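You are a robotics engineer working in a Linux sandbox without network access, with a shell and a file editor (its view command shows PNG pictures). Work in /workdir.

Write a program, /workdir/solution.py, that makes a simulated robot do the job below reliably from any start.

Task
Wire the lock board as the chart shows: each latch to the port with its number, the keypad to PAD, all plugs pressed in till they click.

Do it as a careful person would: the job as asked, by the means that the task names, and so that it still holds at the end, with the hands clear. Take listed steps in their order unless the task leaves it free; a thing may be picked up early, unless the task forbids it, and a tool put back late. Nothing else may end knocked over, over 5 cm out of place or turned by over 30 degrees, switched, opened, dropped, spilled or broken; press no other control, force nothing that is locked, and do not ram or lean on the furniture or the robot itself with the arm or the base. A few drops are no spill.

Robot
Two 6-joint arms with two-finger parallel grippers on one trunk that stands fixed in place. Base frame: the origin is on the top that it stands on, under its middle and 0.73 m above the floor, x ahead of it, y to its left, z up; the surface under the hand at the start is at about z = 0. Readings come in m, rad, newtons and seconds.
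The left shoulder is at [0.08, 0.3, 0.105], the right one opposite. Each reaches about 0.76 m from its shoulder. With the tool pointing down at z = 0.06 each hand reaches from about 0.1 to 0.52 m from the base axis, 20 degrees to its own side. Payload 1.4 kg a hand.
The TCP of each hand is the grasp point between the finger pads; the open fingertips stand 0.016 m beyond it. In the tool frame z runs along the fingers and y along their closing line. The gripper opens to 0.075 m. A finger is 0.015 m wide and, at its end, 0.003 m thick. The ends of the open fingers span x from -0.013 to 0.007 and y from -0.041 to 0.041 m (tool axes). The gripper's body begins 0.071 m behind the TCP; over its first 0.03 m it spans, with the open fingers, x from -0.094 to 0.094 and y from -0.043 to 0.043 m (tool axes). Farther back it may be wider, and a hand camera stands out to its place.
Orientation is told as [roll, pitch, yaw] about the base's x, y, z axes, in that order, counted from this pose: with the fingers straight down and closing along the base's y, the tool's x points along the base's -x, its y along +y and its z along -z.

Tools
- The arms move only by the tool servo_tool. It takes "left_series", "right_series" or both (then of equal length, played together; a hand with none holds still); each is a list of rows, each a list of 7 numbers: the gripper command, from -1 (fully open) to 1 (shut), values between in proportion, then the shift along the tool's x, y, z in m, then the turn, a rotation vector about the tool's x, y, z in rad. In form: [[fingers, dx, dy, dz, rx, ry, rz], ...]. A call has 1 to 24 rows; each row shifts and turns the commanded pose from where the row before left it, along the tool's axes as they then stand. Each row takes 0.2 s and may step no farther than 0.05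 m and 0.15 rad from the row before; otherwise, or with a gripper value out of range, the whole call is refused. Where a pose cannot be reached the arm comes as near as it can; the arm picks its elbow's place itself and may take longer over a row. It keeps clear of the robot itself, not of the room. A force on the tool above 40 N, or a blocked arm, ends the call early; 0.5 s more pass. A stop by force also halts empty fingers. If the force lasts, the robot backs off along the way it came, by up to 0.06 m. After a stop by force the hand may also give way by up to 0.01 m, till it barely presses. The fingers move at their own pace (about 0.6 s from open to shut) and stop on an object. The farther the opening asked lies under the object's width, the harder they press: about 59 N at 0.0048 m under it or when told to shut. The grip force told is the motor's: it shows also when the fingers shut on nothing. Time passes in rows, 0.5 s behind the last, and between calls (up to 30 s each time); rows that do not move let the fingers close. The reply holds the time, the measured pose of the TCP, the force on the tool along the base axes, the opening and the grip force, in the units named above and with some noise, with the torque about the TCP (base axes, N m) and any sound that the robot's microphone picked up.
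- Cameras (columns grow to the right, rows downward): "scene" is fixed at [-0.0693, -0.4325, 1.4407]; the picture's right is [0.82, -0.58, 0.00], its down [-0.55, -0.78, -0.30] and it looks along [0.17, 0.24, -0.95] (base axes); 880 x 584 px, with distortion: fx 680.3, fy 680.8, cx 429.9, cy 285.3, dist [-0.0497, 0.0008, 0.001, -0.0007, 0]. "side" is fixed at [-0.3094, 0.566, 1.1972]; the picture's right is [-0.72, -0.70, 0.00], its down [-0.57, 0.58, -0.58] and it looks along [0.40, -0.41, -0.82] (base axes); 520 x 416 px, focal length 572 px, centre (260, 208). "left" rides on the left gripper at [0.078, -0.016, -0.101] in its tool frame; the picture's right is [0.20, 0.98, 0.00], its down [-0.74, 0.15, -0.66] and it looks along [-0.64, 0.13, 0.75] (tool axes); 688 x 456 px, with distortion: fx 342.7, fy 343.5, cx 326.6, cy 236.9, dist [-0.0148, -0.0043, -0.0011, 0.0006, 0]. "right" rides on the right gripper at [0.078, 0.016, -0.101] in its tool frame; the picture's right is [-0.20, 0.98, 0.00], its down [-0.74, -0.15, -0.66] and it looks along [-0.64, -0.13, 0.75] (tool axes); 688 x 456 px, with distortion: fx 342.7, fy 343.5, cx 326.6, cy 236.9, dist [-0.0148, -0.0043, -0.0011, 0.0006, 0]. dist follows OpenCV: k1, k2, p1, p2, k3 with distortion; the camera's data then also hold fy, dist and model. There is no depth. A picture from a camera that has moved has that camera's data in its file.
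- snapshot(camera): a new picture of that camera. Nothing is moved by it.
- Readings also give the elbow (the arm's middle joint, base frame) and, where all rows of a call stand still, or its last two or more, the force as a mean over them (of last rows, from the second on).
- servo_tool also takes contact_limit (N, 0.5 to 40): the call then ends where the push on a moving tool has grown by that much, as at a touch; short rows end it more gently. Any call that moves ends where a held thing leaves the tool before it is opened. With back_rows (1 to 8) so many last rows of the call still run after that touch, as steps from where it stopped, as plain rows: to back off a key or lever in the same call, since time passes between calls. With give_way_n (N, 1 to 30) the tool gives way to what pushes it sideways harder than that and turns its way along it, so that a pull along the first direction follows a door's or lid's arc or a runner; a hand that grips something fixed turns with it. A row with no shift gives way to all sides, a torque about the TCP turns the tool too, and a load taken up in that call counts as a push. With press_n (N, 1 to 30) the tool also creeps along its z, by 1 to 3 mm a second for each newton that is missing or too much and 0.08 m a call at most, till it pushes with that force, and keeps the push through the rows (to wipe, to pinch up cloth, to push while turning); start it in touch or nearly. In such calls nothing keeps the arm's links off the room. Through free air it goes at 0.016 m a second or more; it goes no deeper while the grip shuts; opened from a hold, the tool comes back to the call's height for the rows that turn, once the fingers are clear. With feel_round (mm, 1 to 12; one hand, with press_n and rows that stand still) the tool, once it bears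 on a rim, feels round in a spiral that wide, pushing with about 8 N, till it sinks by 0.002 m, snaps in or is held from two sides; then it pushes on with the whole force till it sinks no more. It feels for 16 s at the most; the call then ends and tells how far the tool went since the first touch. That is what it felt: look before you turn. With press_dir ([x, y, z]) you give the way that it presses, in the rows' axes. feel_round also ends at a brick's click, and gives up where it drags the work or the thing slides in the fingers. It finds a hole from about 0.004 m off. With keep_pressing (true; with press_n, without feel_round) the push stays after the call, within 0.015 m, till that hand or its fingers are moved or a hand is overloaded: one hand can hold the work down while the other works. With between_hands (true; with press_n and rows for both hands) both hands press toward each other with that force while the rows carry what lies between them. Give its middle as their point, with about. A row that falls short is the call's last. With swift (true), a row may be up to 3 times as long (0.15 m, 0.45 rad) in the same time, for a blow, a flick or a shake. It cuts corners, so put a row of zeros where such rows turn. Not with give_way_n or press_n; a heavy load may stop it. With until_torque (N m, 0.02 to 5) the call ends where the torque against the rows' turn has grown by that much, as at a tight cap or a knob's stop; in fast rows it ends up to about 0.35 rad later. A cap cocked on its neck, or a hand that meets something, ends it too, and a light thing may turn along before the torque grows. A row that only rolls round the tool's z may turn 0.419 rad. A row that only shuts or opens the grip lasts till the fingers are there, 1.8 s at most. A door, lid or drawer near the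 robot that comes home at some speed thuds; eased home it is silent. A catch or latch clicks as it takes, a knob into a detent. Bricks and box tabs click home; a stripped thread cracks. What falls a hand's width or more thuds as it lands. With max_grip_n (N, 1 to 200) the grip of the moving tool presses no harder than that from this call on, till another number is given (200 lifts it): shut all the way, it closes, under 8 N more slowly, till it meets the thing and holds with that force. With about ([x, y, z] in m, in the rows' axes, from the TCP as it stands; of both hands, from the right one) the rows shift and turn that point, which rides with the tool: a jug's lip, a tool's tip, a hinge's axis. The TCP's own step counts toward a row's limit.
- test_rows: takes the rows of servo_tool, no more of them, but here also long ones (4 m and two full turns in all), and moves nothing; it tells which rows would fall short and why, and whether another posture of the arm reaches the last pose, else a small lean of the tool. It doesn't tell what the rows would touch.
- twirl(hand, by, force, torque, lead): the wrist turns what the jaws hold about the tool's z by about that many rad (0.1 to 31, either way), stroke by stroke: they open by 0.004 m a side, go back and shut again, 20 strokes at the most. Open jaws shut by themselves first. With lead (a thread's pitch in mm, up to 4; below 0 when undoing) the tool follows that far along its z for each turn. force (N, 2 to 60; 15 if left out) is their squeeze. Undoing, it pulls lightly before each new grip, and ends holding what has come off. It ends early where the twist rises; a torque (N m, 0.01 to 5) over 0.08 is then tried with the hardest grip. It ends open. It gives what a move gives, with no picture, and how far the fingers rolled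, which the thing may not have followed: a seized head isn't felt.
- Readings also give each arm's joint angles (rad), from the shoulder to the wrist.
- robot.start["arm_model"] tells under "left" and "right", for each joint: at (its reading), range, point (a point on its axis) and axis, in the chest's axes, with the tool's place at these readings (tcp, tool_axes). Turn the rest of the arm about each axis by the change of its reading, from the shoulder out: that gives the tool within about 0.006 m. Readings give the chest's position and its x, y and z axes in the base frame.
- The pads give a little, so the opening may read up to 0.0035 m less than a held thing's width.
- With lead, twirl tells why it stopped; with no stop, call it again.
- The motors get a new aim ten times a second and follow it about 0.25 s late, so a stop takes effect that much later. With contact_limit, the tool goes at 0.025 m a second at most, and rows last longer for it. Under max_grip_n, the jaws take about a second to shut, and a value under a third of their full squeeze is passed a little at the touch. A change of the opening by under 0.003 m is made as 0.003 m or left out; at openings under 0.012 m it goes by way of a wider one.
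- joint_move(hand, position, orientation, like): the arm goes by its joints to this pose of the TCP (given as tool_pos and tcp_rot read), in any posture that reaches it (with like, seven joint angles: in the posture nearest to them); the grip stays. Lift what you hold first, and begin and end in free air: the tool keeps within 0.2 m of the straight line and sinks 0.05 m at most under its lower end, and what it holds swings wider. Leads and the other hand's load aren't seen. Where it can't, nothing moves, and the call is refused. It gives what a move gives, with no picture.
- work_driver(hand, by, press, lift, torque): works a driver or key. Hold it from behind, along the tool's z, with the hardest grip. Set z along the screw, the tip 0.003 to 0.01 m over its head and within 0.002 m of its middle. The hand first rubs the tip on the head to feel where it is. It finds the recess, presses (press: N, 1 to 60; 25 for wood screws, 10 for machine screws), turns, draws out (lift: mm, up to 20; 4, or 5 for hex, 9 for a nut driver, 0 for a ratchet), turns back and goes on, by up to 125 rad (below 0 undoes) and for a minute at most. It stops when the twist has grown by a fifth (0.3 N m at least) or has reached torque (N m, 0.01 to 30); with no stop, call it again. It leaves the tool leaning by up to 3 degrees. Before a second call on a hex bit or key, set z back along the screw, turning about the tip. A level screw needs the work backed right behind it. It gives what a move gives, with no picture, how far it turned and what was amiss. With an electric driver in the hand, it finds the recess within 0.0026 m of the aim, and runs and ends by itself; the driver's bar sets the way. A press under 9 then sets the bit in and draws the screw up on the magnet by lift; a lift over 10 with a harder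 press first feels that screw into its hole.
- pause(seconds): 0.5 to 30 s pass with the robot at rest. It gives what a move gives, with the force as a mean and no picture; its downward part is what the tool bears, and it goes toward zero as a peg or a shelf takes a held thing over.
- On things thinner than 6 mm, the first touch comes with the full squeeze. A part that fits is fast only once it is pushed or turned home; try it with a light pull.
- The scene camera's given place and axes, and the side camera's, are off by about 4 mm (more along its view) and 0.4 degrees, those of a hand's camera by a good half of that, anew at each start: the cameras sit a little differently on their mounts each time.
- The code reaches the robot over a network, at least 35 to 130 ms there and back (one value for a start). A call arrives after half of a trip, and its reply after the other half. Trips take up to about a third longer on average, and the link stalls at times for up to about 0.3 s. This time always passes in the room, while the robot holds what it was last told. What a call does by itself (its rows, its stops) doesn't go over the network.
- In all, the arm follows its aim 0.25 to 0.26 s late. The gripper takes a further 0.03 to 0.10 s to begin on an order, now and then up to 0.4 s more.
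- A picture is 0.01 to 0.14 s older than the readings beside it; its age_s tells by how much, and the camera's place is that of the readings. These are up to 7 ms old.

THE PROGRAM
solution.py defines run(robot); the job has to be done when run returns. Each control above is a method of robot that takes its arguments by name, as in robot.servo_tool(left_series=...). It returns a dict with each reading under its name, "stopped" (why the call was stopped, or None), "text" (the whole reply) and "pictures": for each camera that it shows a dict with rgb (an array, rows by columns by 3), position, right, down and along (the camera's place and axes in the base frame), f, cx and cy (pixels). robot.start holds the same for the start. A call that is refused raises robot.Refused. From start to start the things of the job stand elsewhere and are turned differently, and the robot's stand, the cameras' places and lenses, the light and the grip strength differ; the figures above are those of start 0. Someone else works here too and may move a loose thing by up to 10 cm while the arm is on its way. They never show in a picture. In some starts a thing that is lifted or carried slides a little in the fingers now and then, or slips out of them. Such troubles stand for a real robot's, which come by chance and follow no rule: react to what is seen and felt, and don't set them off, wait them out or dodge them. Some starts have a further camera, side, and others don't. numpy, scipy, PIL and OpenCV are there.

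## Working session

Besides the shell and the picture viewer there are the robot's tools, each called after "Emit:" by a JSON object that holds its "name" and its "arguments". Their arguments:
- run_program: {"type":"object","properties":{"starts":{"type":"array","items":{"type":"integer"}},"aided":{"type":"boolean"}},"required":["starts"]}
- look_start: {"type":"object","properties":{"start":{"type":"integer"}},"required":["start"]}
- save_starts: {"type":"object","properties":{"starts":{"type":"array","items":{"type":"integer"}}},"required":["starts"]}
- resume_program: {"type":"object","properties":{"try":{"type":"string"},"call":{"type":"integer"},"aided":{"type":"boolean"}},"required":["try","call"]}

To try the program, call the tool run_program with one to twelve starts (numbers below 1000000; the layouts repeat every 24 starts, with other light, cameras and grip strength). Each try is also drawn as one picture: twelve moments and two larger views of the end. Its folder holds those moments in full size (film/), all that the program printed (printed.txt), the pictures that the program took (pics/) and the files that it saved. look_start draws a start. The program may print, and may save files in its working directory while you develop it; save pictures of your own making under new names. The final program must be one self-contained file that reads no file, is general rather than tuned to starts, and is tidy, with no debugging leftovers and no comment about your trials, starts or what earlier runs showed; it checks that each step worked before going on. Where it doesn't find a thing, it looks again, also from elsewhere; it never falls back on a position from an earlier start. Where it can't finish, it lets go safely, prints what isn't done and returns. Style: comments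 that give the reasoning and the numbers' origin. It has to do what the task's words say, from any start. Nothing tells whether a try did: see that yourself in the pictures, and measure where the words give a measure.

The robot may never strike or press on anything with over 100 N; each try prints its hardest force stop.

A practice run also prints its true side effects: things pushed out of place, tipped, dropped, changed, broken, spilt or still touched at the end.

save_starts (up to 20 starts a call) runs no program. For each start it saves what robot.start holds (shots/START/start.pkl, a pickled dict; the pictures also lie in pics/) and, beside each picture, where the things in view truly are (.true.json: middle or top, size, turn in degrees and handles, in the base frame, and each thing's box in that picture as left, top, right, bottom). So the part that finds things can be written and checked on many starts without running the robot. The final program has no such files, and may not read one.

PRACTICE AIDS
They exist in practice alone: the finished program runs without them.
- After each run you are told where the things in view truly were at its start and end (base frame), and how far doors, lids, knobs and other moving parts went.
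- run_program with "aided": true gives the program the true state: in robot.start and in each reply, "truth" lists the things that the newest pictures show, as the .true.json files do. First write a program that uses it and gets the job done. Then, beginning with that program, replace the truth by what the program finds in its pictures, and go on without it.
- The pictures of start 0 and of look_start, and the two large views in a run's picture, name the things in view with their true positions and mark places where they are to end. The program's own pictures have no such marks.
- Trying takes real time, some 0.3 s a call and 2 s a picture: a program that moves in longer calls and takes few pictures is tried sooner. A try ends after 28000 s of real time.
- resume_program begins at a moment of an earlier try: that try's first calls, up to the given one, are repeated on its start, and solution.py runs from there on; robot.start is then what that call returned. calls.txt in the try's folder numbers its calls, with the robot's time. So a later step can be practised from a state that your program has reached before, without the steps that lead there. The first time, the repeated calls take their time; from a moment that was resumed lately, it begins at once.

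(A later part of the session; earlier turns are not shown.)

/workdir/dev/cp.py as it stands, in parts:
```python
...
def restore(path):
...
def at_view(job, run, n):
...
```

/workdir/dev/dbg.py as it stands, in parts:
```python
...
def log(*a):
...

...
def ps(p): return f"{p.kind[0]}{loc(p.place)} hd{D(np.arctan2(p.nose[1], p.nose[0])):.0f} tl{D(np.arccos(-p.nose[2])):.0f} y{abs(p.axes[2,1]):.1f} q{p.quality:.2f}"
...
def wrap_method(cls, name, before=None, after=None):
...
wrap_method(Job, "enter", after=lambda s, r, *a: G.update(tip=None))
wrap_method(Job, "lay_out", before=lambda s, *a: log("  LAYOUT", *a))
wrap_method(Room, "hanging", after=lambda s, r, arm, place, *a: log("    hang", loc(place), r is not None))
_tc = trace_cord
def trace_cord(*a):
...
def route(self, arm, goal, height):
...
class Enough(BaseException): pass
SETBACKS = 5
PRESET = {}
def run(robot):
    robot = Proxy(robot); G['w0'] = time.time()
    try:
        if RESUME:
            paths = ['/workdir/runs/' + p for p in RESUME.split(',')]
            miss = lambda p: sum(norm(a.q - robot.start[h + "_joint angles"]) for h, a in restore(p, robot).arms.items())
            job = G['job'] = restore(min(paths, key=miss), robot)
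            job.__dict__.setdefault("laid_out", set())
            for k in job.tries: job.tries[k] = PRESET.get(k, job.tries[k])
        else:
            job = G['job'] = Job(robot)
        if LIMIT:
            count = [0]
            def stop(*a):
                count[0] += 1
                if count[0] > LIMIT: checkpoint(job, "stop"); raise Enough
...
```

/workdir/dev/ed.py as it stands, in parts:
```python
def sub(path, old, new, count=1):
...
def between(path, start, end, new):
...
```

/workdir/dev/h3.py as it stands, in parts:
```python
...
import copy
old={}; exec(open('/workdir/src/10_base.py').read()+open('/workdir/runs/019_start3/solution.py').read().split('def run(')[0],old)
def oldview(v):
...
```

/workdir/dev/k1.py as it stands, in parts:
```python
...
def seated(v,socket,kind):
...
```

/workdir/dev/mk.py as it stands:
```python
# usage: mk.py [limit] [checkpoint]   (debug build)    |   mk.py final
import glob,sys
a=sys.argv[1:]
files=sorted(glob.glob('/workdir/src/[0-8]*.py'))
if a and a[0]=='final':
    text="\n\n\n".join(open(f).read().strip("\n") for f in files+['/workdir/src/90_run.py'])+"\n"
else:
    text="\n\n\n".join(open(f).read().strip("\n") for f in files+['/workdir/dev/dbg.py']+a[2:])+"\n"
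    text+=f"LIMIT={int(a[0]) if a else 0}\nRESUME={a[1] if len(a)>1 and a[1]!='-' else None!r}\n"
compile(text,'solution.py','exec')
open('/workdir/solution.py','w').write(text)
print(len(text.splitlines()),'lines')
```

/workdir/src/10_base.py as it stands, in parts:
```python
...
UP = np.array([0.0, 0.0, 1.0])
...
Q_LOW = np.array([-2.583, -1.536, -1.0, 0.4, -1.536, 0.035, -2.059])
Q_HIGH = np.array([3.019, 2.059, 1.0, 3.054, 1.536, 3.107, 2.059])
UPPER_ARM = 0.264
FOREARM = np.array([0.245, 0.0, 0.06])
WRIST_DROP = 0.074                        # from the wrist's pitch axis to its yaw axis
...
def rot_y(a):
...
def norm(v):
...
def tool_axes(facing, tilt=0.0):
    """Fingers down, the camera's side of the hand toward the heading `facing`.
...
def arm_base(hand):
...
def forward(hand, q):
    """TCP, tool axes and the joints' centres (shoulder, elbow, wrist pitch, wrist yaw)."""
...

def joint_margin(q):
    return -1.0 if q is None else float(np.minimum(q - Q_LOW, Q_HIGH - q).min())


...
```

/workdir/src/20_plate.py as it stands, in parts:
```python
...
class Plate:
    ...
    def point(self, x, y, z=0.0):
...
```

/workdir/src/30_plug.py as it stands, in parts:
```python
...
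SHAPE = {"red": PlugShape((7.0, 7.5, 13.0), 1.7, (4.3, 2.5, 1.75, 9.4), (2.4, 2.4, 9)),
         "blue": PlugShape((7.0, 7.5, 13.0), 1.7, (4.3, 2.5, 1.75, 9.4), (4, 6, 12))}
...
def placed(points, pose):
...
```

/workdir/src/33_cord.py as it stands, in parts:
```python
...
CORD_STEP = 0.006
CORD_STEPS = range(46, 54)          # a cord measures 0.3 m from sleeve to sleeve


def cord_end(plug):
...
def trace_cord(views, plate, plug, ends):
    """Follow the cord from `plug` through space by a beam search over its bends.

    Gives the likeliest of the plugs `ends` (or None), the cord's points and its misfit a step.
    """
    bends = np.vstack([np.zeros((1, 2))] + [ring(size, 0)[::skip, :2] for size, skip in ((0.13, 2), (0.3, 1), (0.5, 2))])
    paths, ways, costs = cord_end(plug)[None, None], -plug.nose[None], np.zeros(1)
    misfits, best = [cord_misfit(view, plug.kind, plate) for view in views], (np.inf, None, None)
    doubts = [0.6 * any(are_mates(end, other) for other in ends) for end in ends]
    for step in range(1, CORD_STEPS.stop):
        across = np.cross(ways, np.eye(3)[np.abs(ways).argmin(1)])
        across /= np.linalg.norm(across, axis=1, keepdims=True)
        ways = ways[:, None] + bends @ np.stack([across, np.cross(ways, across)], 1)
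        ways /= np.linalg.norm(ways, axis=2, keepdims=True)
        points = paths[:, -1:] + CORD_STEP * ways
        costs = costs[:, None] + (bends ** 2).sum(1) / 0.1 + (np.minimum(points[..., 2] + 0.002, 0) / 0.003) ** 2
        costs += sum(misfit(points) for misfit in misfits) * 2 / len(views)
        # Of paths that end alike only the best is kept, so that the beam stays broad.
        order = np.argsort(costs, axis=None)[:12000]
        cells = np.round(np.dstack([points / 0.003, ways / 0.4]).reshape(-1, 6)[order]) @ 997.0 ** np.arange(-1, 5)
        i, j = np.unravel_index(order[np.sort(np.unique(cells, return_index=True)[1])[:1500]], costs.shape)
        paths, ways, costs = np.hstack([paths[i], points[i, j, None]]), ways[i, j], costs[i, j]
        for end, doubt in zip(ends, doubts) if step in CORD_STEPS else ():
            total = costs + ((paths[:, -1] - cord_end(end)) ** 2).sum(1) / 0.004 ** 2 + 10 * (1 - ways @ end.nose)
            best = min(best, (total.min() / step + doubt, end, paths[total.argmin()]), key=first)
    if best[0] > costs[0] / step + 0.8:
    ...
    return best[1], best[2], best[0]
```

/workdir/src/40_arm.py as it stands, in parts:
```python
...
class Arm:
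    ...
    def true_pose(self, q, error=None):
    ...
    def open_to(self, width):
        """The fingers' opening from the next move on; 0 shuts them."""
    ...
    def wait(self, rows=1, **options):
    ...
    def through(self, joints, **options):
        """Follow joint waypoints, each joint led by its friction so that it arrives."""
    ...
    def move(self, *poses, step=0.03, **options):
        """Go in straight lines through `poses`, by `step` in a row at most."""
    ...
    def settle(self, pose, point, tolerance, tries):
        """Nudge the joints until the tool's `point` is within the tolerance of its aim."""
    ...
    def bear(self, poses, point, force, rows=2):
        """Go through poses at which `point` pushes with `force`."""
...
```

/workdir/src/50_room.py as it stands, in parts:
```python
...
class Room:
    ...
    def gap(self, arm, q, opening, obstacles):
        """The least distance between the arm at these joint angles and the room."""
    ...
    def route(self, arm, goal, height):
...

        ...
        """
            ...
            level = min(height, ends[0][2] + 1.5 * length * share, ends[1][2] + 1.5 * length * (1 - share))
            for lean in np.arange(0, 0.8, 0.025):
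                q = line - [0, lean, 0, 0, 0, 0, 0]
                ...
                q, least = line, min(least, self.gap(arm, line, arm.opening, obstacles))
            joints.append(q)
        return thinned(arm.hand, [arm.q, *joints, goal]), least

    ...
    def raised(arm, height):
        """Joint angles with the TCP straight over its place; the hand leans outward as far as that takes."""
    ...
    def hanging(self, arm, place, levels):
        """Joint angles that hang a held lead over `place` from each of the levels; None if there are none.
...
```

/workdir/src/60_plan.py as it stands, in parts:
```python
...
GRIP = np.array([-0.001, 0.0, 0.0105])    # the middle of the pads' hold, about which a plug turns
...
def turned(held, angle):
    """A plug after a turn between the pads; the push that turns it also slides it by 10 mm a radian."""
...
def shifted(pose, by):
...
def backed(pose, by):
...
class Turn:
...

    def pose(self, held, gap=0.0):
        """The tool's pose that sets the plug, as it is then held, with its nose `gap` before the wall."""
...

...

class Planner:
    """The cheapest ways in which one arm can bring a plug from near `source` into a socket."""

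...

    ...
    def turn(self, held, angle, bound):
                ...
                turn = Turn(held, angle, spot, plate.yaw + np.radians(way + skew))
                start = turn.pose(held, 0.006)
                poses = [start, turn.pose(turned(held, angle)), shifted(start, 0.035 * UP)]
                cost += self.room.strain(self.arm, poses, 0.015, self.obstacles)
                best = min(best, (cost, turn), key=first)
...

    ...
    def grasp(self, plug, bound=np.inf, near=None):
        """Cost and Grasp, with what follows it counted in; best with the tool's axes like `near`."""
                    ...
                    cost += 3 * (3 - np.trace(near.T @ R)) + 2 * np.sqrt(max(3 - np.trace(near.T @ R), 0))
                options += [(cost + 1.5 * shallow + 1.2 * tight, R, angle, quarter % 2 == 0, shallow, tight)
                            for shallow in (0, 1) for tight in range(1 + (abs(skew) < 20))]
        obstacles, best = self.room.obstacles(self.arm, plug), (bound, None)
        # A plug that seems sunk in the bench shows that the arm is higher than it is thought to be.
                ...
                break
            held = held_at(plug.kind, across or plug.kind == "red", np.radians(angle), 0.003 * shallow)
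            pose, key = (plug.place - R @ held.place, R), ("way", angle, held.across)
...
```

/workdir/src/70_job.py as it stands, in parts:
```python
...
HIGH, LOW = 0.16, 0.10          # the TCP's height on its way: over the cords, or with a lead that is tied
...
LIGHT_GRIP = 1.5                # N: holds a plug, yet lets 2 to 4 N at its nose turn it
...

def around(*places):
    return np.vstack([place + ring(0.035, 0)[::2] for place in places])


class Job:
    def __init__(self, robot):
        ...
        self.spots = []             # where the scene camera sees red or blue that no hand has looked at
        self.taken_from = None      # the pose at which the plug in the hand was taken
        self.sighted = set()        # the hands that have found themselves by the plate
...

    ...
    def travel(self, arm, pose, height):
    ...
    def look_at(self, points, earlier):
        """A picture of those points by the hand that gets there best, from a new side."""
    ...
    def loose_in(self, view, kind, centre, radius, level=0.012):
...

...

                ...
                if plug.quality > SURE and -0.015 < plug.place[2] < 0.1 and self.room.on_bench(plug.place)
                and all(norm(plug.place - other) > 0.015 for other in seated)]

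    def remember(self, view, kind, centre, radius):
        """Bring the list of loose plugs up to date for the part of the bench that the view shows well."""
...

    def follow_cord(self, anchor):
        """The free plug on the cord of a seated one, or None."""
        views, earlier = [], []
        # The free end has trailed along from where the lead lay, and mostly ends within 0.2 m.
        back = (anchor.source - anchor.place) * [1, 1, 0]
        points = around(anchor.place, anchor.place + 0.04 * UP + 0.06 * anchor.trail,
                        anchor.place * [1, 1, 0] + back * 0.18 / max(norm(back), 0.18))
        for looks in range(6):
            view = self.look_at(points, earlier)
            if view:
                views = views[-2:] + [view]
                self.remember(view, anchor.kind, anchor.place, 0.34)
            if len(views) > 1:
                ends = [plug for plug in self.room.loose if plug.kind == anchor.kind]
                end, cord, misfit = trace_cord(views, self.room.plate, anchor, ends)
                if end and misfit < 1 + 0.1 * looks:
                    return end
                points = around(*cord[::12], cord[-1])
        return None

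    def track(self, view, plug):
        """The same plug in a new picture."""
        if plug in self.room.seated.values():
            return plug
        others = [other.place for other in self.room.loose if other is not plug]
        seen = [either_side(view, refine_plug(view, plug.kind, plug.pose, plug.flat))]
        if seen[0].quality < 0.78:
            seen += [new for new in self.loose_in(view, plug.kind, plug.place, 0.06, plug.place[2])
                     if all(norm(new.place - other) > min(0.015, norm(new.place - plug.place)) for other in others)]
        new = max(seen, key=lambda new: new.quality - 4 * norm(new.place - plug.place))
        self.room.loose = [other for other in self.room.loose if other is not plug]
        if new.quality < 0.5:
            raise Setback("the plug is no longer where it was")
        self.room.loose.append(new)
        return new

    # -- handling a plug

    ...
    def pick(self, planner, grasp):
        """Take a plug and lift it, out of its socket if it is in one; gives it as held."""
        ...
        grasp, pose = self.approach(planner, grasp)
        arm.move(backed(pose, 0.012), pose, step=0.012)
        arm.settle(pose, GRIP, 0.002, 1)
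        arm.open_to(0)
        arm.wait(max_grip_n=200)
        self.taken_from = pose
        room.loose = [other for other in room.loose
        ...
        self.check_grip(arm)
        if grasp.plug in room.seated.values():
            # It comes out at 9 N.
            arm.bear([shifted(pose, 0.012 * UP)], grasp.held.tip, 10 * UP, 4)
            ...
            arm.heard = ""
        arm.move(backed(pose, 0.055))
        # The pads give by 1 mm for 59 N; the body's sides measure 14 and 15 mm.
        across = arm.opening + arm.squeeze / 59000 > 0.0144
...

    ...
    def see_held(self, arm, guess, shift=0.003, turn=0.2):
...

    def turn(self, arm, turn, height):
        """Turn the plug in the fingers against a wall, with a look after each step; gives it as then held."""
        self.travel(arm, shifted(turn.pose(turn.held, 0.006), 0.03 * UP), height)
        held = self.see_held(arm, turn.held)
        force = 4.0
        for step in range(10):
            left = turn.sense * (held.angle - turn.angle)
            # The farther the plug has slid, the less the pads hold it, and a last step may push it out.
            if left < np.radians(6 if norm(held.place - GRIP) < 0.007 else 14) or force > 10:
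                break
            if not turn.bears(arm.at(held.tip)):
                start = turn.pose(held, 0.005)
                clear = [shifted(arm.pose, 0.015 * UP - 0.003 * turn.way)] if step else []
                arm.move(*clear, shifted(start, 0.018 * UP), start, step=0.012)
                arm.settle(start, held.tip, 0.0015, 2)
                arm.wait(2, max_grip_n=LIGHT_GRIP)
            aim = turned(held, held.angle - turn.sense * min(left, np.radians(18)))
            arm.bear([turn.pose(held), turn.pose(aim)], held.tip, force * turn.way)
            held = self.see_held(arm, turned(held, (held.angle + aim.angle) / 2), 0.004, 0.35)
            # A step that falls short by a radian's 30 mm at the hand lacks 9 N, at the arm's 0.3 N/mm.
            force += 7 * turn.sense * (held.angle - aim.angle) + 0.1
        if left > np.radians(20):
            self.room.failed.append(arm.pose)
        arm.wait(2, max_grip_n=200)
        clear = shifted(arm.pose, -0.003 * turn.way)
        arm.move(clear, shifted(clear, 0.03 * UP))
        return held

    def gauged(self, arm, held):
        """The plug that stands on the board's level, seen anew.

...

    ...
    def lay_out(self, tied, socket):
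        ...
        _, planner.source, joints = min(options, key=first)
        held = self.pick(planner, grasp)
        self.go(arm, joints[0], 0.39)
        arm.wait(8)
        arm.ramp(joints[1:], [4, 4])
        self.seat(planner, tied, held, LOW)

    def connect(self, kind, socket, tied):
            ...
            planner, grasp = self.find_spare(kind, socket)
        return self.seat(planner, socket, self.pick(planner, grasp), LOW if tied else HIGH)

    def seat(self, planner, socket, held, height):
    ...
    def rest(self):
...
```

```bash
cd /workdir/dev; cat > t2.py <<'E'
import re,glob
from env import *
def overlap(x,z,a):
    a=np.radians(a); n=np.array([np.sin(a),np.cos(a)]); m=np.array([np.cos(a),-np.sin(a)])
    body=np.array([[x,z]+i*13*n+j*7*m for i,j in ((1,1),(1,-1),(-1,-1),(-1,1))],np.float32)
    f=np.array([[-5.5,14.2],[6.4,14.2],[6.7,-12.9],[-29.4,-12.9]],np.float32)
    return cv2.intersectConvexConvex(body,f)[0]
for f in sorted(glob.glob('/workdir/runs/0[2-9]*/log.txt')):
    cur=None
    for l in open(f):
        m=re.search(r'TURN \(x(\S+) y\S+ z(\S+) a(-?\d+)( n)?\) -> (-?\d+).*tilts \[ *(\S+) ',l)
        if m:
            if cur: print(cur,'AGAIN')
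            cur=f"{f[14:-8]:12s}{l[1:5]} t{float(m[6]):4.0f}{m[4] or '  '}"; continue
        if cur is None: continue
        m=re.search(r'held \(x(\S+) y\S+ z(\S+) a(-?\d+)( n)?\) q(\S+)',l)
        if m: cur+=f" ({float(m[1]):.0f},{float(m[2]):.0f},{m[3]}|{overlap(float(m[1]),float(m[2]),int(m[3])):.0f})"
        if 'INSERT' in l: print(cur); cur=None
        elif 'RECOVER' in l: print(cur,'LOST' if 'left the tool' in l else 'FAIL'); cur=None
E
python3 t2.py | tail -62
```

```text
026_start20  100 t  25   (-4,13,-77|136) (-4,13,-73|140) (-1,13,-60|133) (0,12,-68|133) (4,14,-33|99) (8,14,-5|70) (8,14,-5|70) (10,14,14|57)
026_start20  143 t  23   (-3,12,-75|148) (-2,12,-72|150) (-1,11,-71|167) (-1,10,-75|180) (-1,9,-78|196) AGAIN
026_start20  157 t  26   (-1,10,-80|184) (-2,10,-79|173) (-1,10,-79|183) (-1,10,-78|190) (-1,9,-83|205) AGAIN
026_start20  173 t  31   (-1,10,-85|195) (-1,10,-84|190) (-1,9,-83|206) (-0,9,-85|210) (-0,8,-87|215) FAIL
026_start20  206 t  21   (-4,12,-74|152) (-4,13,-71|148) (-4,12,-71|153) (-3,11,-74|173) (-3,10,-77|195) AGAIN
026_start20  222 t  25   (-3,10,-79|179) (-3,11,-76|173) (-3,10,-76|186) (-2,9,-83|205) (-3,9,-84|199) AGAIN
026_start20  236 t  32   (-3,10,-85|192) (-3,10,-85|182) (-3,10,-84|193) (-2,8,-91|223) FAIL
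026_start20  265 t  23   (-4,12,-76|148) (-3,13,-62|145) (1,17,-47|75) (2,17,-17|91) (2,16,-22|103) (2,16,-23|102) (3,16,-22|103) (2,16,-22|103) (3,15,-22|104) (2,16,-22|102) (2,16,-22|100) (2,17,-53|62) (3,15,-22|104) (2,16,-51|74) AGAIN
026_start20  285 t -20   (1,15,-31|115) (5,14,-17|96) (6,13,-17|95) (6,11,-2|115) (7,11,17|117)
026_start7    16 t -30   (2,13,79|134) (0,14,59|131) (-2,16,40|111) (-5,17,26|88)
026_start7    61 t  13   (-1,12,-65|141) (-1,13,-63|139) (0,13,-55|125) (3,13,-36|109) (8,11,5|101)
026_start7    99 t -41   (1,10,93|180) (-0,11,78|172) (-2,12,62|160) (-4,13,44|144) (-9,14,24|98) (-9,15,24|83)
026_start7   140 t -41 n (3,9,91|193) (1,11,67|185) (-0,13,53|164) (-3,14,41|135) (-8,15,26|89) (-8,16,27|84)
026_start7   175 t  47   (-5,12,-98|142) (-5,13,-91|119) (-2,15,-74|95) (1,18,-49|62) (6,17,-22|55) (6,16,-22|55) (10,14,-0|39)
027_start1    27 t -24   (-1,9,74|219) (-4,11,62|186) (-6,11,49|179) (-7,9,30|202)
027_start1    98 t   4   (-1,9,-56|208) (2,7,-38|220) (2,9,-19|192) (4,8,5|181)
027_start1   133 t -43   (4,9,96|177) (3,12,76|158) (0,14,52|140) (-2,16,28|122) (-3,16,26|116)
027_start1   177 t -30   (1,10,81|200) (-1,10,73|199) (-2,11,53|198) (-9,14,33|82) (-10,14,23|85)
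027_start1   212 t -31   (2,11,84|164) (-1,13,63|155) (-3,14,47|128) (-5,13,24|161)
027_start1   248 t -20   (0,10,75|202) (-1,11,68|189) (-4,12,52|166) (-8,13,38|106) (-8,14,37|99) (-18,16,12|3) LOST
027_start1   282 t   0   (-4,9,-55|213) (0,7,-35|236) (2,6,-16|222) (4,6,-0|205)
027_start1   334 t -44   (2,13,97|117) (-0,14,76|118) (-3,16,64|77) (-9,17,24|60)
027_start1   371 t  13   (-3,12,-65|164) (-4,12,-65|163) (-3,13,-61|156) (-1,16,-37|106) (7,14,4|90)
027_start1   468 t -15   (-1,6,-38|258) (-1,5,-40|266) (-1,6,-33|262) (0,6,-12|262) (2,6,9|254)
027_start1   558 t -33   (3,11,87|162) (1,13,75|150) (-2,15,59|111) LOST
027_start1   583 t -41   (5,8,93|184) (3,12,75|159) (0,14,57|146) (-6,18,40|51) (-9,16,24|63)
027_start1   672 t -26   (6,10,80|168) (3,13,56|158) (0,15,39|145) (-2,16,32|115) (-6,17,22|84)
027_start1   988 t -10   (6,18,46|92) (2,20,32|69) (-9,23,2|20)
027_start1  1078 t -25 n (4,21,77|16) (4,21,77|14) (2,22,58|21) (2,22,57|23) (-3,24,38|15) (-2,24,37|17) (-7,25,21|8) (-7,25,21|7) (-11,24,6|8) (-11,24,7|7)
027_start10   26 t -20   (4,9,70|195) (4,10,57|199) (0,12,36|211) (-1,11,23|221)
027_start10   80 t -34   (5,8,72|191) (2,12,56|187) (1,11,28|222)
027_start10  117 t -20   (4,11,65|177) (1,14,47|145) (-3,16,29|117)
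027_start10  216 t -31   (2,16,84|88) (-2,19,61|37) (-7,19,26|49)
027_start10  247 t -10   (0,12,60|178) (-2,13,46|160) (-7,13,20|130)
027_start10  281 t -20   (3,11,70|182) (2,12,59|178) (-1,14,48|153) (-6,16,27|103)
027_start10  481 t -25   (4,9,72|191) (3,12,62|163) (-0,15,44|139) (-7,18,22|63)
031_start10  172 t  40 n (-9,17,-92|40) (-6,21,-65|35) (-0,25,-43|15) (2,24,-23|29) (4,24,-6|28) (3,22,9|61)
032_start10  178 t -39   (3,12,88|136) (2,15,67|121) (-2,19,50|59) LOST
033_start1   116 t -22 n (4,9,76|192) (2,12,67|165) (-2,14,51|136) (-9,16,38|54) (-11,20,39|0)
034_start16   24 t -20   (-2,12,56|177) (-4,13,40|153) (-7,13,21|129)
034_start16   59 t -34 n (2,9,86|202) (0,11,68|183) (-2,13,48|166) (-5,14,26|140)
034_start16   96 t -22   (3,10,73|185) (1,12,57|172) (-1,14,47|155) (-5,16,37|88) (-13,16,12|37) (-17,20,6|2)
034_start16  135 t -34   (4,10,84|177) (0,14,67|130) (-3,17,47|78) LOST
034_start16  188 t  31   (-9,19,-83|32) (-4,24,-57|10) (1,26,-35|11) (4,28,-15|0) (3,29,-15|0) (8,27,-0|0) (9,27,11|0)
034_start16  227 t -20   (0,12,52|185) (-2,14,37|163) (-6,14,6|153)
034_start16  277 t -20   (5,13,63|139) (2,16,47|128) (-4,19,29|69)
034_start16  309 t -20   (0,13,46|175) (-2,14,26|164)
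034_start16  366 t -20   (1,16,57|102) (-5,18,27|70)
034_start16  401 t -23   (-1,10,74|196) (-4,12,55|161) (-4,12,47|161) (-6,13,43|126) (-8,11,27|163) (-15,15,12|30)
034_start16  441 t -42   (-0,10,92|187) (-2,8,108|214) (-1,7,109|229) (-1,7,84|255) (-3,2,124|293) FAIL
034_start16  476 t -26   (3,6,79|231) (-1,10,60|222) (-1,11,43|212) (-4,12,20|187)
034_start16  512 t -20   (-0,10,54|211) (-2,12,46|174) (-6,15,36|107) (-10,16,19|68)
034_start3    18 t -20   (1,11,60|189) (1,11,60|191) (-2,12,38|181) (-1,11,30|226)
034_start3    87 t -25 n (3,9,78|209) (3,8,77|214) (1,11,63|192) (-1,12,52|178) (-5,15,41|104) (-10,17,33|30) (-6,11,64|161) AGAIN
034_start3   103 t -12 n (-5,11,59|181) (-12,12,22|89)
034_start3   137 t -23   (3,10,76|196) (1,11,65|188) (-2,15,69|111) (-2,16,71|87) (-8,10,58|164) (-12,16,24|32)
034_start3   174 t -46 n (4,9,98|177) (1,11,107|157) (1,11,108|156) (-2,10,117|198) (-2,9,118|208) FAIL
034_start3   207 t -20 n (2,12,65|160) (2,13,59|165) (-1,14,49|138) (-11,14,48|49) (-13,18,8|24)
034_start3   240 t -32   (4,8,84|201) (2,10,74|189) (0,12,55|185) (-3,13,41|156) (-7,13,12|151)
034_start3   279 t -34   (2,9,85|197) (-0,11,76|173) (-2,12,57|175) (-5,12,41|153) (-9,12,23|120)
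034_start3   315 t -27   (5,10,74|167) (4,12,65|163) (0,16,44|120) (-5,18,29|67)
034_start3   403 t -37 n (3,11,87|155) (0,13,67|143) (-2,14,50|139) (-7,17,39|56) LOST
```

```bash
cd /workdir; cp -r src bak/src_034; cat dev/ed.py; sed -n 140,283p src/30_plug.py
```

```text
def sub(path, old, new, count=1):
    p='/workdir/'+path; s=open(p).read()
    assert s.count(old)>=1, (path, old[:60])
    assert count!=1 or s.count(old)==1, ('many', path, old[:60])
    open(p,'w').write(s.replace(old,new))
def between(path, start, end, new):
    p='/workdir/'+path; s=open(p).read()
    i=s.index(start); j=s.index(end,i) if end else len(s)
    open(p,'w').write(s[:i]+new+s[j:])
        points.append(np.roll(grid, k, 1) * half * np.where(np.arange(3) == k, np.sign(to_camera), 1)[:, None])
        areas.append(np.abs(to_camera[:, k:k + 1]) * np.full(16, half.prod() / half[k] / 4))
    # Strain relief and cord count double, the nose against the colour: they tell the ends apart.
    z = np.array([-16, -19, -22, -26, -30, 17, 20]) / 1000
    area = 2 * np.array([22, 19, 16, 13, 13, -8, -8]) * 1e-6
    end_on = np.abs(to_camera[:, 2:])
    side_on = np.sqrt(1 - end_on ** 2)
    points.append(np.broadcast_to(z[:, None] * UP, (len(axes), len(z), 3)))
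    areas.append(area * side_on * ((np.abs(z) - half[2]) * side_on > half[0] * end_on))
    world = np.concatenate(points, 1) @ axes.transpose(0, 2, 1) + places[:, None]
    return (view.sample(mask, world) * np.hstack(areas)).sum(1) * (view.f / far[:, 0]) ** 2


class Held:
    """A plug between the pads: its place in the tool frame, and its nose's angle from the fingers'
    direction toward the camera's side. `across` tells that the pads span its wider side."""

    def __init__(self, kind, across, place, angle):
        self.kind, self.across, self.place, self.angle = kind, across, np.array(place, float), angle
        self.pose = rot_y(angle) @ rot_z(0 if across else np.pi / 2), self.place
        self.tip = placed(SHAPE[kind].tip * UP, self.pose)

    def at(self, place, angle):
        return Held(self.kind, self.across, place, angle)


def fit_held(view, guess, shift, turn):
    """The plug within that shift and turn of the guess, and the fit's quality; the view is in tool axes."""
    def pose_of(x):
        return guess.at(x[:3], x[3]).pose

    x0, steps = np.r_[guess.place * [1, 0, 1], guess.angle], np.linspace(-1, 1, 11)
    grid = x0 + np.array([[a * shift, 0, b * shift, c * turn] for c in steps for a in steps for b in steps])
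    axes = Rotation.from_euler("y", grid[:, 3]).as_matrix()
    score = cover(view, guess.kind, axes, grid[:, :3]).reshape(len(steps), -1)
    starts = grid.reshape(len(steps), -1, 4)
    x, quality = max((fit_plug(view, guess.kind, pose_of, x0, [shift, 0.0006, shift, turn], start[k])
                      for start, k in zip(starts, score.argmax(1))), key=lambda fit: fit[1])
    return guess.at(x[:3], x[3]), quality


def attitudes():
    """Axes for every way a plug may stand, nose down first; its body is all but square."""
    return np.array([rot_z(2 * np.pi * k / n) @ rot_y(np.pi - np.radians(tilt)) @ rot_z(np.radians(roll))
                     for tilt, n in ((0, 1), (18, 6), (36, 12), (54, 16), (72, 20), (90, 24), (112, 16))
                     for k in range(n) for roll in (0, 30, 60)])


ATTITUDES = attitudes()
FLAT = np.array([lying(0, 0, yaw, 0)[0] for yaw in np.arange(32) * np.pi / 16])


class Plug:
    """A plug as seen: its pose and the share of its outline that agreed."""

    def __init__(self, kind, pose, quality):
        self.kind, self.axes, self.place, self.quality = kind, pose[0], pose[1], quality
        self.pose, self.nose = pose, pose[0][:, 2]
        self.flat = abs(self.nose[2]) < 0.15


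def lowest(kind, pose):
    return placed(np.vstack([SHAPE[kind].body, SHAPE[kind].nose]), pose)[:, 2].min()


def refine_plug(view, kind, pose, flat=False):
    """The plug near a guessed pose. One that lies flat can only turn about the vertical."""
    ray = pose[1] - view.t
    far = norm(ray)
    frame = np.linalg.svd(ray[None])[2].T

    def pose_of(x):
        return rot(x[3:]) @ pose[0], pose[1] + frame @ x[:3]

    # Most plugs rest on the bench, or on the plate 3 mm above it.
    lean = 0.03 if flat else 0.7
    x, quality = fit_plug(view, kind, pose_of, np.zeros(6), [0.1 * far, 0.02, 0.02, lean, lean, 0.7],
                          also=lambda pose: [(lowest(kind, pose) - 0.001) / 0.003])
    # A plug that is largely hidden fits too easily.
    shown = view.shows(placed(np.vstack([SHAPE[kind].body, SHAPE[kind].sleeve]), pose_of(x))).mean()
    return Plug(kind, pose_of(x), quality * min(1.0, shown / 0.85))


def either_side(view, plug):
    """The plug as it is or rolled by a quarter, whichever fits better; its sides differ by 1 mm only."""
    fits = [refine_plug(view, plug.kind, (plug.axes @ rot_z(roll), plug.place), plug.flat) for roll in (0, np.pi / 2)]
    return max(fits, key=lambda fit: fit.quality + 0.02 * (fit is fits[0]))


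def stands(view, plug):
    """Whether an upright plug's colour fills its place, and it is not raised by the 6 mm of its click."""
    def pose_of(x):
        return plug.axes @ rot_z(x[0]), plug.place + x[1] * UP

    x, quality = fit_plug(view, plug.kind, pose_of, np.zeros(2), [0.3, 0.012])
    core = placed(np.array([CORNERS * SHAPE[plug.kind].half * [a, a, b] for a in (0.1, 0.5) for b in (0.2, 0.6)]), plug.pose)
    return view.sample(view.colour(plug.kind), core).mean() > 0.55 and not (quality > 0.45 and x[1] > 0.0035)


def are_mates(a, b):
    """Whether two plugs lie as those of an untouched lead do: level, parallel, 48 mm side by side."""
    between = b.place - a.place
    return (a.flat and b.flat and a.nose @ b.nose > 0.97 and abs(norm(between) - 0.048) < 0.006
            and abs(between @ a.nose) < 0.007)


def plug_at(view, kind, place):
    """The plug that best explains the coloured patch round the line of sight to `place`."""
    shifts = np.array([[a, b] for a in (-1, 0, 1) for b in (-1, 0, 1)]) @ view.R[:, :2].T * 0.003
    best = None
    for axes in (FLAT, ATTITUDES):
        score = cover(view, kind, np.repeat(axes, 9, 0), place + np.tile(shifts, (len(axes), 1))).reshape(-1, 9)
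        left = score.max(1)
        for _ in range(1 if axes is FLAT else 4):
            k = left.argmax()
            plug = refine_plug(view, kind, (axes[k], place + shifts[score[k].argmax()]), axes is FLAT)
            # Lying flat is by far the likeliest, so another attitude must fit clearly better.
            if best is None or plug.quality > best.quality + 0.05 * best.flat:
                best = plug
            left[axes[:, :, 2] @ axes[k, :, 2] > 0.93] = -np.inf
        if best.quality > 0.82:
            break
    return either_side(view, best)


def plugs_in(view, kind, wanted=lambda place: True, level=0.012):
    """The plugs in a picture, sought where the colour is as thick as one at about that level."""
    depth = cv2.distanceTransform((view.colour(kind) > 0.2).astype(np.uint8), cv2.DIST_L2, 5)
    rows, cols = np.nonzero((depth >= cv2.dilate(depth, np.ones((7, 7)))) & (depth > 2.5))
    tried, found = [], []
    for k in np.argsort(-depth[rows, cols]):
        ray = view.rays([cols[k], rows[k]])[0]
        far = (level - view.t[2]) / min(ray[2], -1e-6)
        place = view.t + far * ray
        # A body is 5 to 10 mm from its middle to its outline, a cord 2 mm.
        if (ray[2] > -0.3 or not 0.0045 < depth[rows[k], cols[k]] * far / view.f < 0.015 or not wanted(place)
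                or any(norm(place - other) < 0.012 for other in tried)):
            continue
        tried.append(place)
        plug = plug_at(view, kind, place)
        if plug.quality > 0.4:
            found.append(plug)
    found.sort(key=lambda plug: -plug.quality)
    return [plug for k, plug in enumerate(found) if all(norm(plug.place - o.place) > 0.012 for o in found[:k])]
```

```bash
cd /workdir/dev; cat > e.py <<'E'
from ed import *
sub('src/10_base.py','''def joint_margin(q):
    return -1.0 if q is None else float(np.minimum(q - Q_LOW, Q_HIGH - q).min())
''','''def outreach(q):
    """How far the wrist is ahead of the arm's upright axis; on it, the arm can't follow the tool."""
    fore = q[1] + q[3] - np.pi / 2
    return 0.02 + UPPER_ARM * np.sin(q[1]) + rot_y(fore)[0] @ FOREARM + WRIST_DROP * np.cos(fore + q[4])


def joint_margin(q):
    return -1.0 if q is None else min(*(q - Q_LOW), *(Q_HIGH - q), 10 * (outreach(q) - 0.06))
''')
between('src/50_room.py','            for lean in np.arange(0, 0.8, 0.025):','            joints.append(q)\n','''            leaning = [q for q in line - np.outer(np.arange(0, 0.8, 0.025), np.eye(7)[1]) if outreach(q) > 0.08]
            q = next((q for q in leaning if (arm.true_pose(q)[0][2] >= level or q is leaning[-1])
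                      and self.gap(arm, q, arm.opening, obstacles) > 0.008), line)
            if q is line:
                least = min(least, self.gap(arm, line, arm.opening, obstacles))
''')
sub('src/33_cord.py','''        costs = costs[:, None] + (bends ** 2).sum(1) / 0.1 + (np.minimum(points[..., 2] + 0.002, 0) / 0.003) ** 2
''','''        astray = points[..., 2] - np.clip(points[..., 2], -0.002, CORD_ARCH)
        costs = costs[:, None] + (bends ** 2).sum(1) / 0.1 + (astray / 0.003) ** 2
''')
sub('src/33_cord.py','''from sleeve to sleeve
''','''from sleeve to sleeve
CORD_ARCH = 0.18                    # so it arches no higher than this
''')
between('src/60_plan.py','    def pose(self, held, gap=0.0):','class Planner:','''    def tilt(self, held):
        """The hand keeps its tilt for the first quarter of the turn, where the nose has the least leverage."""
        return np.interp((held.angle - self.held.angle) / (self.angle - self.held.angle), [0.25, 1], self.tilts)

    def pose(self, held, aim, gap=0.0):
        """The tool's pose that sets the plug with its nose `gap` before the wall, for a step to `aim`."""
        R, shape = tool_axes(self.facing, self.tilt(held)), SHAPE[held.kind]
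        nose = (placed(shape.nose, held.pose) - held.tip) @ R.T
        # The nose starts 2.5 mm over the foot of the 15 mm wall. Near upright only the nose may lie
        # under the wall's top: a push on the body has half the leverage, and slides the plug out.
        spare = np.interp(abs(aim.angle + self.tilt(aim)), np.radians([15, 35]), [-0.0015, 0.004])
        depth = min(0.0125 + nose[:, 2].min(), shape.tip - shape.half[2] + spare)
        return self.spot - depth * UP - ((nose @ self.way).max() + gap) * self.way - R @ held.tip, R


''')
sub('src/60_plan.py','''                start = turn.pose(held, 0.006)
                poses = [start, turn.pose(turned(held, angle)), shifted(start, 0.035 * UP)]
''','''                start, end = turn.pose(held, held, 0.006), turned(held, angle)
                poses = [start, turn.pose(end, end), shifted(start, 0.035 * UP)]
''')
sub('src/60_plan.py','''                options += [(cost + 1.5 * shallow + 1.2 * tight, R, angle, quarter % 2 == 0, shallow, tight)
                            for shallow in (0, 1) for tight in range(1 + (abs(skew) < 20))]
''','''                # The farther a plug has to turn, the more it slides, and the deeper it is best held.
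                depths = ((-0.002, -0.7), (0, 0), (0.003, 2.5)) if abs(angle) > 70 else ((0, 0), (0.003, 1.5))
                options += [(cost + more + 1.2 * tight, R, angle, quarter % 2 == 0, shallow, tight)
                            for shallow, more in depths for tight in range(1 + (abs(skew) < 20))]
''')
sub('src/60_plan.py','np.radians(angle), 0.003 * shallow)','np.radians(angle), shallow)')
between('src/70_job.py','    def turn(self, arm, turn, height):','    def gauged(','''    def turn(self, arm, turn, height):
        """Turn the plug in the fingers against a wall, step by step; gives it as then held."""
        self.travel(arm, shifted(turn.pose(turn.held, turn.held, 0.004), 0.022 * UP), height)
        held, force = self.see_held(arm, turn.held), 4.0
        for _ in range(7):
            left = turn.sense * (held.angle - turn.angle)
            # The farther the plug has slid, the less the pads hold it, and a last step may push it out.
            if left < np.radians(6 if norm(held.place - GRIP) < 0.007 else 14) or force > 10:
                break
            aim = turned(held, held.angle - turn.sense * left / np.ceil(left / np.radians(25)))
            start = turn.pose(held, aim, 0.004)
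            arm.move(shifted(start, 0.016 * UP), start, step=0.012, max_grip_n=LIGHT_GRIP)
            arm.settle(start, held.tip, 0.002, 2)
            arm.bear([turn.pose(held, aim), turn.pose(aim, aim)], held.tip, force * turn.way)
            # The wall hides the plug's front, so the look is taken over it.
            clear = shifted(arm.pose, -0.003 * turn.way)
            arm.move(clear, shifted(clear, 0.018 * UP))
            held = self.see_held(arm, turned(held, (held.angle + 2 * aim.angle) / 3), 0.004, 0.35)
            # A step that falls short by a radian's 30 mm at the hand lacks 9 N, at the arm's 0.3 N/mm.
            force += 7 * turn.sense * (held.angle - aim.angle)
        if left > np.radians(20):
            self.room.failed.append(arm.pose)
        arm.move(shifted(arm.pose, 0.012 * UP), max_grip_n=200)
        return held

''')
sub('src/70_job.py','''        arm.move(backed(pose, 0.012), pose, step=0.012)
        arm.settle(pose, GRIP, 0.002, 1)
        arm.open_to(0)
        arm.wait(max_grip_n=200)
''','''        seated = grasp.plug in room.seated.values()
        arm.move(backed(pose, 0.007), pose, step=0.008)
        arm.settle(pose, GRIP, 0.002, 1)
        # A finger that meets something fixed at full speed strikes it hard; under 8 N they shut slowly.
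        arm.open_to(0)
        for squeeze in (7, 15, 30, 200) if seated else (7, 200):
            arm.wait(max_grip_n=squeeze)
''')
sub('src/70_job.py','''        if grasp.plug in room.seated.values():
            # It comes''','''        if seated:
            # It comes''')
sub('src/70_job.py','''        arm.move(backed(pose, 0.055))
        # The pads give''','''        arm.through([room.raised(arm, pose[0][2] + 0.05)])
        # The pads give''')
between('src/70_job.py','    def follow_cord(','    def track(','''    def follow_cord(self, anchor):
        """The free plug on the cord of a seated one, or None."""
        def near(place):
            return norm(place - anchor.place) < 0.34

        kind, views, earlier, stale = anchor.kind, [], [], list(self.room.loose)
        spares = [plug.place for plug in self.spares if plug.kind == kind]
        # The free end has trailed along from where the lead lay, and mostly ends within 0.2 m.
        back = (anchor.source - anchor.place) * [1, 1, 0]
        points = around(anchor.place, anchor.place + 0.04 * UP + 0.06 * anchor.trail,
                        anchor.place * [1, 1, 0] + back * 0.18 / max(norm(back), 0.18))
        for looks in range(6):
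            view = self.look_at(points, earlier)
            if view:
                views = views[-2:] + [view]
                self.remember(view, kind, anchor.place, 0.36)
            if len(views) < 2:
                continue
            ends = [plug for plug in self.room.loose if plug.kind == kind and near(plug.place)]
            end, cord, misfit = trace_cord(views, self.room.plate, anchor, ends)
            if end and misfit < 1 + 0.1 * looks:
                return end
            # Where cords cross, the trace may go astray. But if all unused leads are seen to lie
            # as before, the one other plug is the end.
            others = [plug for plug in ends if not among(plug.place, spares)]
            seen = [plug.place for plug in self.room.loose if plug not in stale]
            unsure = [place for place in spares if near(place) and not among(place, seen)]
            unsure += [place for colour, place in self.spots if colour == kind and near(place)]
            if len(others) == 1 and not unsure:
                return others[0]
            if others and looks % 2:
                points = around(anchor.place, *unsure, *[plug.place for plug in others])
            else:
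                points = around(*cord[::12], cord[-1])
        return None

''')
sub('src/70_job.py','''def around(*places):''','''def among(place, places):
    return any(norm(place - other) < 0.015 for other in places)


def around(*places):''')
sub('src/70_job.py','''                and all(norm(plug.place - other) > 0.015 for other in seated)]''','''                and not among(plug.place, seated)]''')
sub('src/70_job.py','''        self.taken_from = None      # the pose''','''        self.spares = []            # the unused leads' plugs, as they lay when the last lead was taken
        self.taken_from = None      # the pose''')
sub('src/70_job.py','''        return self.seat(planner, socket, self.pick(planner, grasp), LOW if tied else HIGH)
''','''        held = self.pick(planner, grasp)
        if not tied:
            self.spares = list(self.room.loose)
        return self.seat(planner, socket, held, LOW if tied else HIGH)
''')
sub('dev/dbg.py','SETBACKS = 5','SETBACKS = 9')
sub('dev/dbg.py','''job.__dict__.setdefault("laid_out", set())''','''job.__dict__.setdefault("spares", list(job.room.loose))''')
sub('dev/dbg.py','''wrap_method(Job, "lay_out", before=lambda s, *a: log("  LAYOUT", *a))''','''wrap_method(Job, "lay_out", before=lambda s, *a: log("  LAYOUT", *a))
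wrap_method(Job, "follow_cord", after=lambda s, r, *a: log("  END", ps(r) if r else None))''')
E
python3 e.py; cd ..; python3 dev/mk.py 0; python3 dev/lint.py; cd dev; cat > t3.py <<'E'
from cp import *
job=restore('034_start3/cp0352.pkl'); arm,v=at_view(job,'034_start3',112)
room=job.room
for a in job.arms.values():
    q=room.rest(a); print(q,outreach(q),joint_margin(q), np.hypot(*(forward(a.hand,q)[2][3]-arm_base(a.hand))[:2]))
for x,y in ((-260,-230),(-260,-170),(-260,-110),(-200,-10)):
    j=room.hanging(arm,room.plate.point(x,y,-16),(0.39,0.32,0.25))
    t=time.time(); r,g=room.route(arm,j[0],0.39)
    print(x,y,g,len(r),time.time()-t,[round(outreach(q)*1000) for q in r],[round(forward('left',q)[0][2]*1000) for q in r])
E
python3 t3.py
```

```text
2204 lines
[-1.2879 -0.4531  0.      1.8791  1.1047  1.5708  0.    ] 0.18065692858353674 0.43129086972253994 0.18065692858353674
[-0.3725 -0.4531  0.      1.8791  1.1047  1.5708  0.    ] 0.18065692858353677 0.43129086972253994 0.18065692858353677
-260 -230 inf 19 0.0465550422668457 [290, 285, 273, 265, 257, 248, 231, 209, 184, 163, 134, 109, 87, 95, 120, 139, 158, 175, 191] [121, 137, 160, 176, 193, 209, 234, 267, 300, 323, 354, 375, 399, 409, 404, 407, 408, 406, 403]
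-260 -170 inf 19 0.04311800003051758 [288, 281, 272, 263, 247, 236, 224, 212, 198, 177, 147, 122, 89, 81, 83, 85, 96, 107, 128] [121, 138, 154, 171, 195, 212, 229, 245, 262, 285, 317, 338, 367, 383, 393, 403, 408, 409, 403]
-260 -110 inf 18 0.036525726318359375 [287, 278, 268, 257, 246, 233, 220, 205, 183, 150, 124, 88, 84, 88, 84, 89, 85, 74] [123, 140, 158, 175, 193, 210, 228, 245, 268, 301, 322, 351, 361, 367, 378, 384, 395, 403]Traceback (most recent call last):
  File "/workdir/dev/t3.py", line 8, in <module>
    t=time.time(); r,g=room.route(arm,j[0],0.39)
                                      ~^^^
TypeError: 'NoneType' object is not subscriptable
```

Emit:
{"name": "run_program", "arguments": {"starts": [5,11]}}

```text
start 5: the program ran to its end; ended at 1249 s after 883 calls; force stops 2, the hardest at 40 N; side effects: none; picture: runs/035_start5/film.png
truly, at the start (base frame, m): red lead middle [0.144, 0.603, 0.003]; red plug middle [0.151, 0.506, 0.007], turned 18.0 degrees; red plug middle [0.196, 0.521, 0.007], turned 18.0 degrees; red lead middle [0.222, -0.15, 0.004]; red plug middle [0.261, -0.062, 0.007], turned 170.0 degrees; red plug middle [0.213, -0.052, 0.007], turned 170.0 degrees; red lead middle [0.281, 0.668, 0.003]; red plug middle [0.317, 0.578, 0.007], turned 36.0 degrees; red plug middle [0.356, 0.606, 0.007], turned 36.0 degrees; red lead middle [0.315, -0.156, 0.003]; red plug middle [0.353, -0.067, 0.007], turned 171.0 degrees; red plug middle [0.306, -0.059, 0.007], turned 171.0 degrees; red lead middle [0.562, 0.63, 0.003]; red plug middle [0.499, 0.557, 0.007], turned -27.0 degrees; red plug middle [0.541, 0.535, 0.007], turned -27.0 degrees; red lead middle [0.478, -0.16, 0.003]
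truly, at the end (base frame, m): red lead middle [0.335, 0.36, 0.057]; red plug middle [0.366, 0.283, 0.031], turned -30.0 degrees; red plug middle [0.39, 0.405, 0.031], turned 0.0 degrees; red lead middle [0.458, 0.204, 0.039]; red plug middle [0.407, 0.283, 0.032], turned 117.0 degrees; red plug middle [0.47, 0.105, 0.032], turned -75.0 degrees; red lead middle [0.489, 0.344, 0.044]; red plug middle [0.47, 0.405, 0.031], turned 0.0 degrees; red plug middle [0.45, 0.282, 0.033], turned 60.0 degrees; red lead middle [0.292, 0.172, 0.064]; red plug middle [0.365, 0.227, 0.032], turned -74.0 degrees; red plug middle [0.31, 0.105, 0.031], turned 165.0 degrees; red lead middle [0.369, 0.32, 0.069]; red plug middle [0.31, 0.405, 0.031], turned 45.0 degrees; red plug middle [0.408, 0.227, 0.031], turned -121.0 degrees; red lead middle [0.453, 0.152, 0.084]
Setback: the left arm was stopped: stopped in row 4 (left hand): the force on the tool passed its limit at 40 N (the readings are from after the stop); the commanded pose is now the measured one
Setback: the plug is no longer where it was
Setback: the plug sits badly in the fingers
Setback: the plug sits badly in the fingers
Setback: the left arm was stopped: stopped in row 4 (left hand): the force on the tool passed its limit at 40 N (the readings are from after the stop); the commanded pose is now the measured one
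seated 14 t 1248.9 wall 2260

start 11: the program ran to its end; ended at 1232 s after 821 calls; force stops 2, the hardest at 40 N; side effects: lock plug6b is still touched; lock blue lead6 is still touched; picture: runs/035_start11/film.png
truly, at the start (base frame, m): red lead middle [0.199, 0.286, 0.003]; red plug middle [0.195, 0.189, 0.007], turned 12.0 degrees; red plug middle [0.242, 0.199, 0.007], turned 12.0 degrees; red lead middle [0.196, -0.475, 0.003]; red plug middle [0.202, -0.378, 0.007], turned -169.0 degrees; red plug middle [0.155, -0.387, 0.007], turned -168.0 degrees; red lead middle [0.332, 0.305, 0.003]; red plug middle [0.283, 0.221, 0.007], turned -17.0 degrees; red plug middle [0.329, 0.208, 0.007], turned -17.0 degrees; red lead middle [0.26, -0.462, 0.003]; red plug middle [0.291, -0.371, 0.007], turned 174.0 degrees; red plug middle [0.243, -0.365, 0.007], turned 174.0 degrees; red lead middle [0.49, 0.28, 0.003]; red plug middle [0.422, 0.212, 0.007], turned -31.0 degrees; red plug middle [0.463, 0.187, 0.007], turned -31.0 degrees; red lead middle [0.45, -0.461, 0.003]
truly, at the end (base frame, m): red lead middle [0.199, 0.286, 0.003]; red plug middle [0.195, 0.189, 0.007], turned 12.0 degrees; red plug middle [0.242, 0.199, 0.007], turned 12.0 degrees; red lead middle [0.374, -0.184, 0.039]; red plug middle [0.31, -0.245, 0.032], turned -90.0 degrees; red plug middle [0.366, -0.124, 0.032], turned 57.0 degrees; red lead middle [0.332, 0.305, 0.003]; red plug middle [0.283, 0.221, 0.007], turned -17.0 degrees; red plug middle [0.329, 0.208, 0.007], turned -17.0 degrees; red lead middle [0.423, -0.193, 0.104]; red plug middle [0.39, -0.245, 0.031], turned -164.0 degrees; red plug middle [0.45, -0.123, 0.031], turned -119.0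 degrees; red lead middle [0.49, 0.28, 0.003]; red plug middle [0.422, 0.212, 0.007], turned -31.0 degrees; red plug middle [0.463, 0.187, 0.007], turned -31.0 degrees; red lead middle [0.468, -0.152, 0.06]
Setback: the left arm was stopped: stopped in row 4 (left hand): the force on the tool passed its limit at 40 N (the readings are from after the stop); the commanded pose is now the measured one
Setback: the plug is no longer where it was
Setback: the right arm was stopped: stopped in row 4 (right hand): the held thing left the tool; the commanded pose is now the measured one
The plug has come out of keypad
The plug has come out of port 6
Setback: the plug can't be pushed in as it is held
Setback: the plug is no longer where it was
Setback: the fingers hold no plug by its body
Setback: the left arm was stopped: stopped in row 6 (left hand): the force on the tool passed its limit at 40 N (the readings are from after the stop); the commanded pose is now the measured one
Setback: the plug does not click into keypad
seated 6 t 1231.6 wall 2215
```

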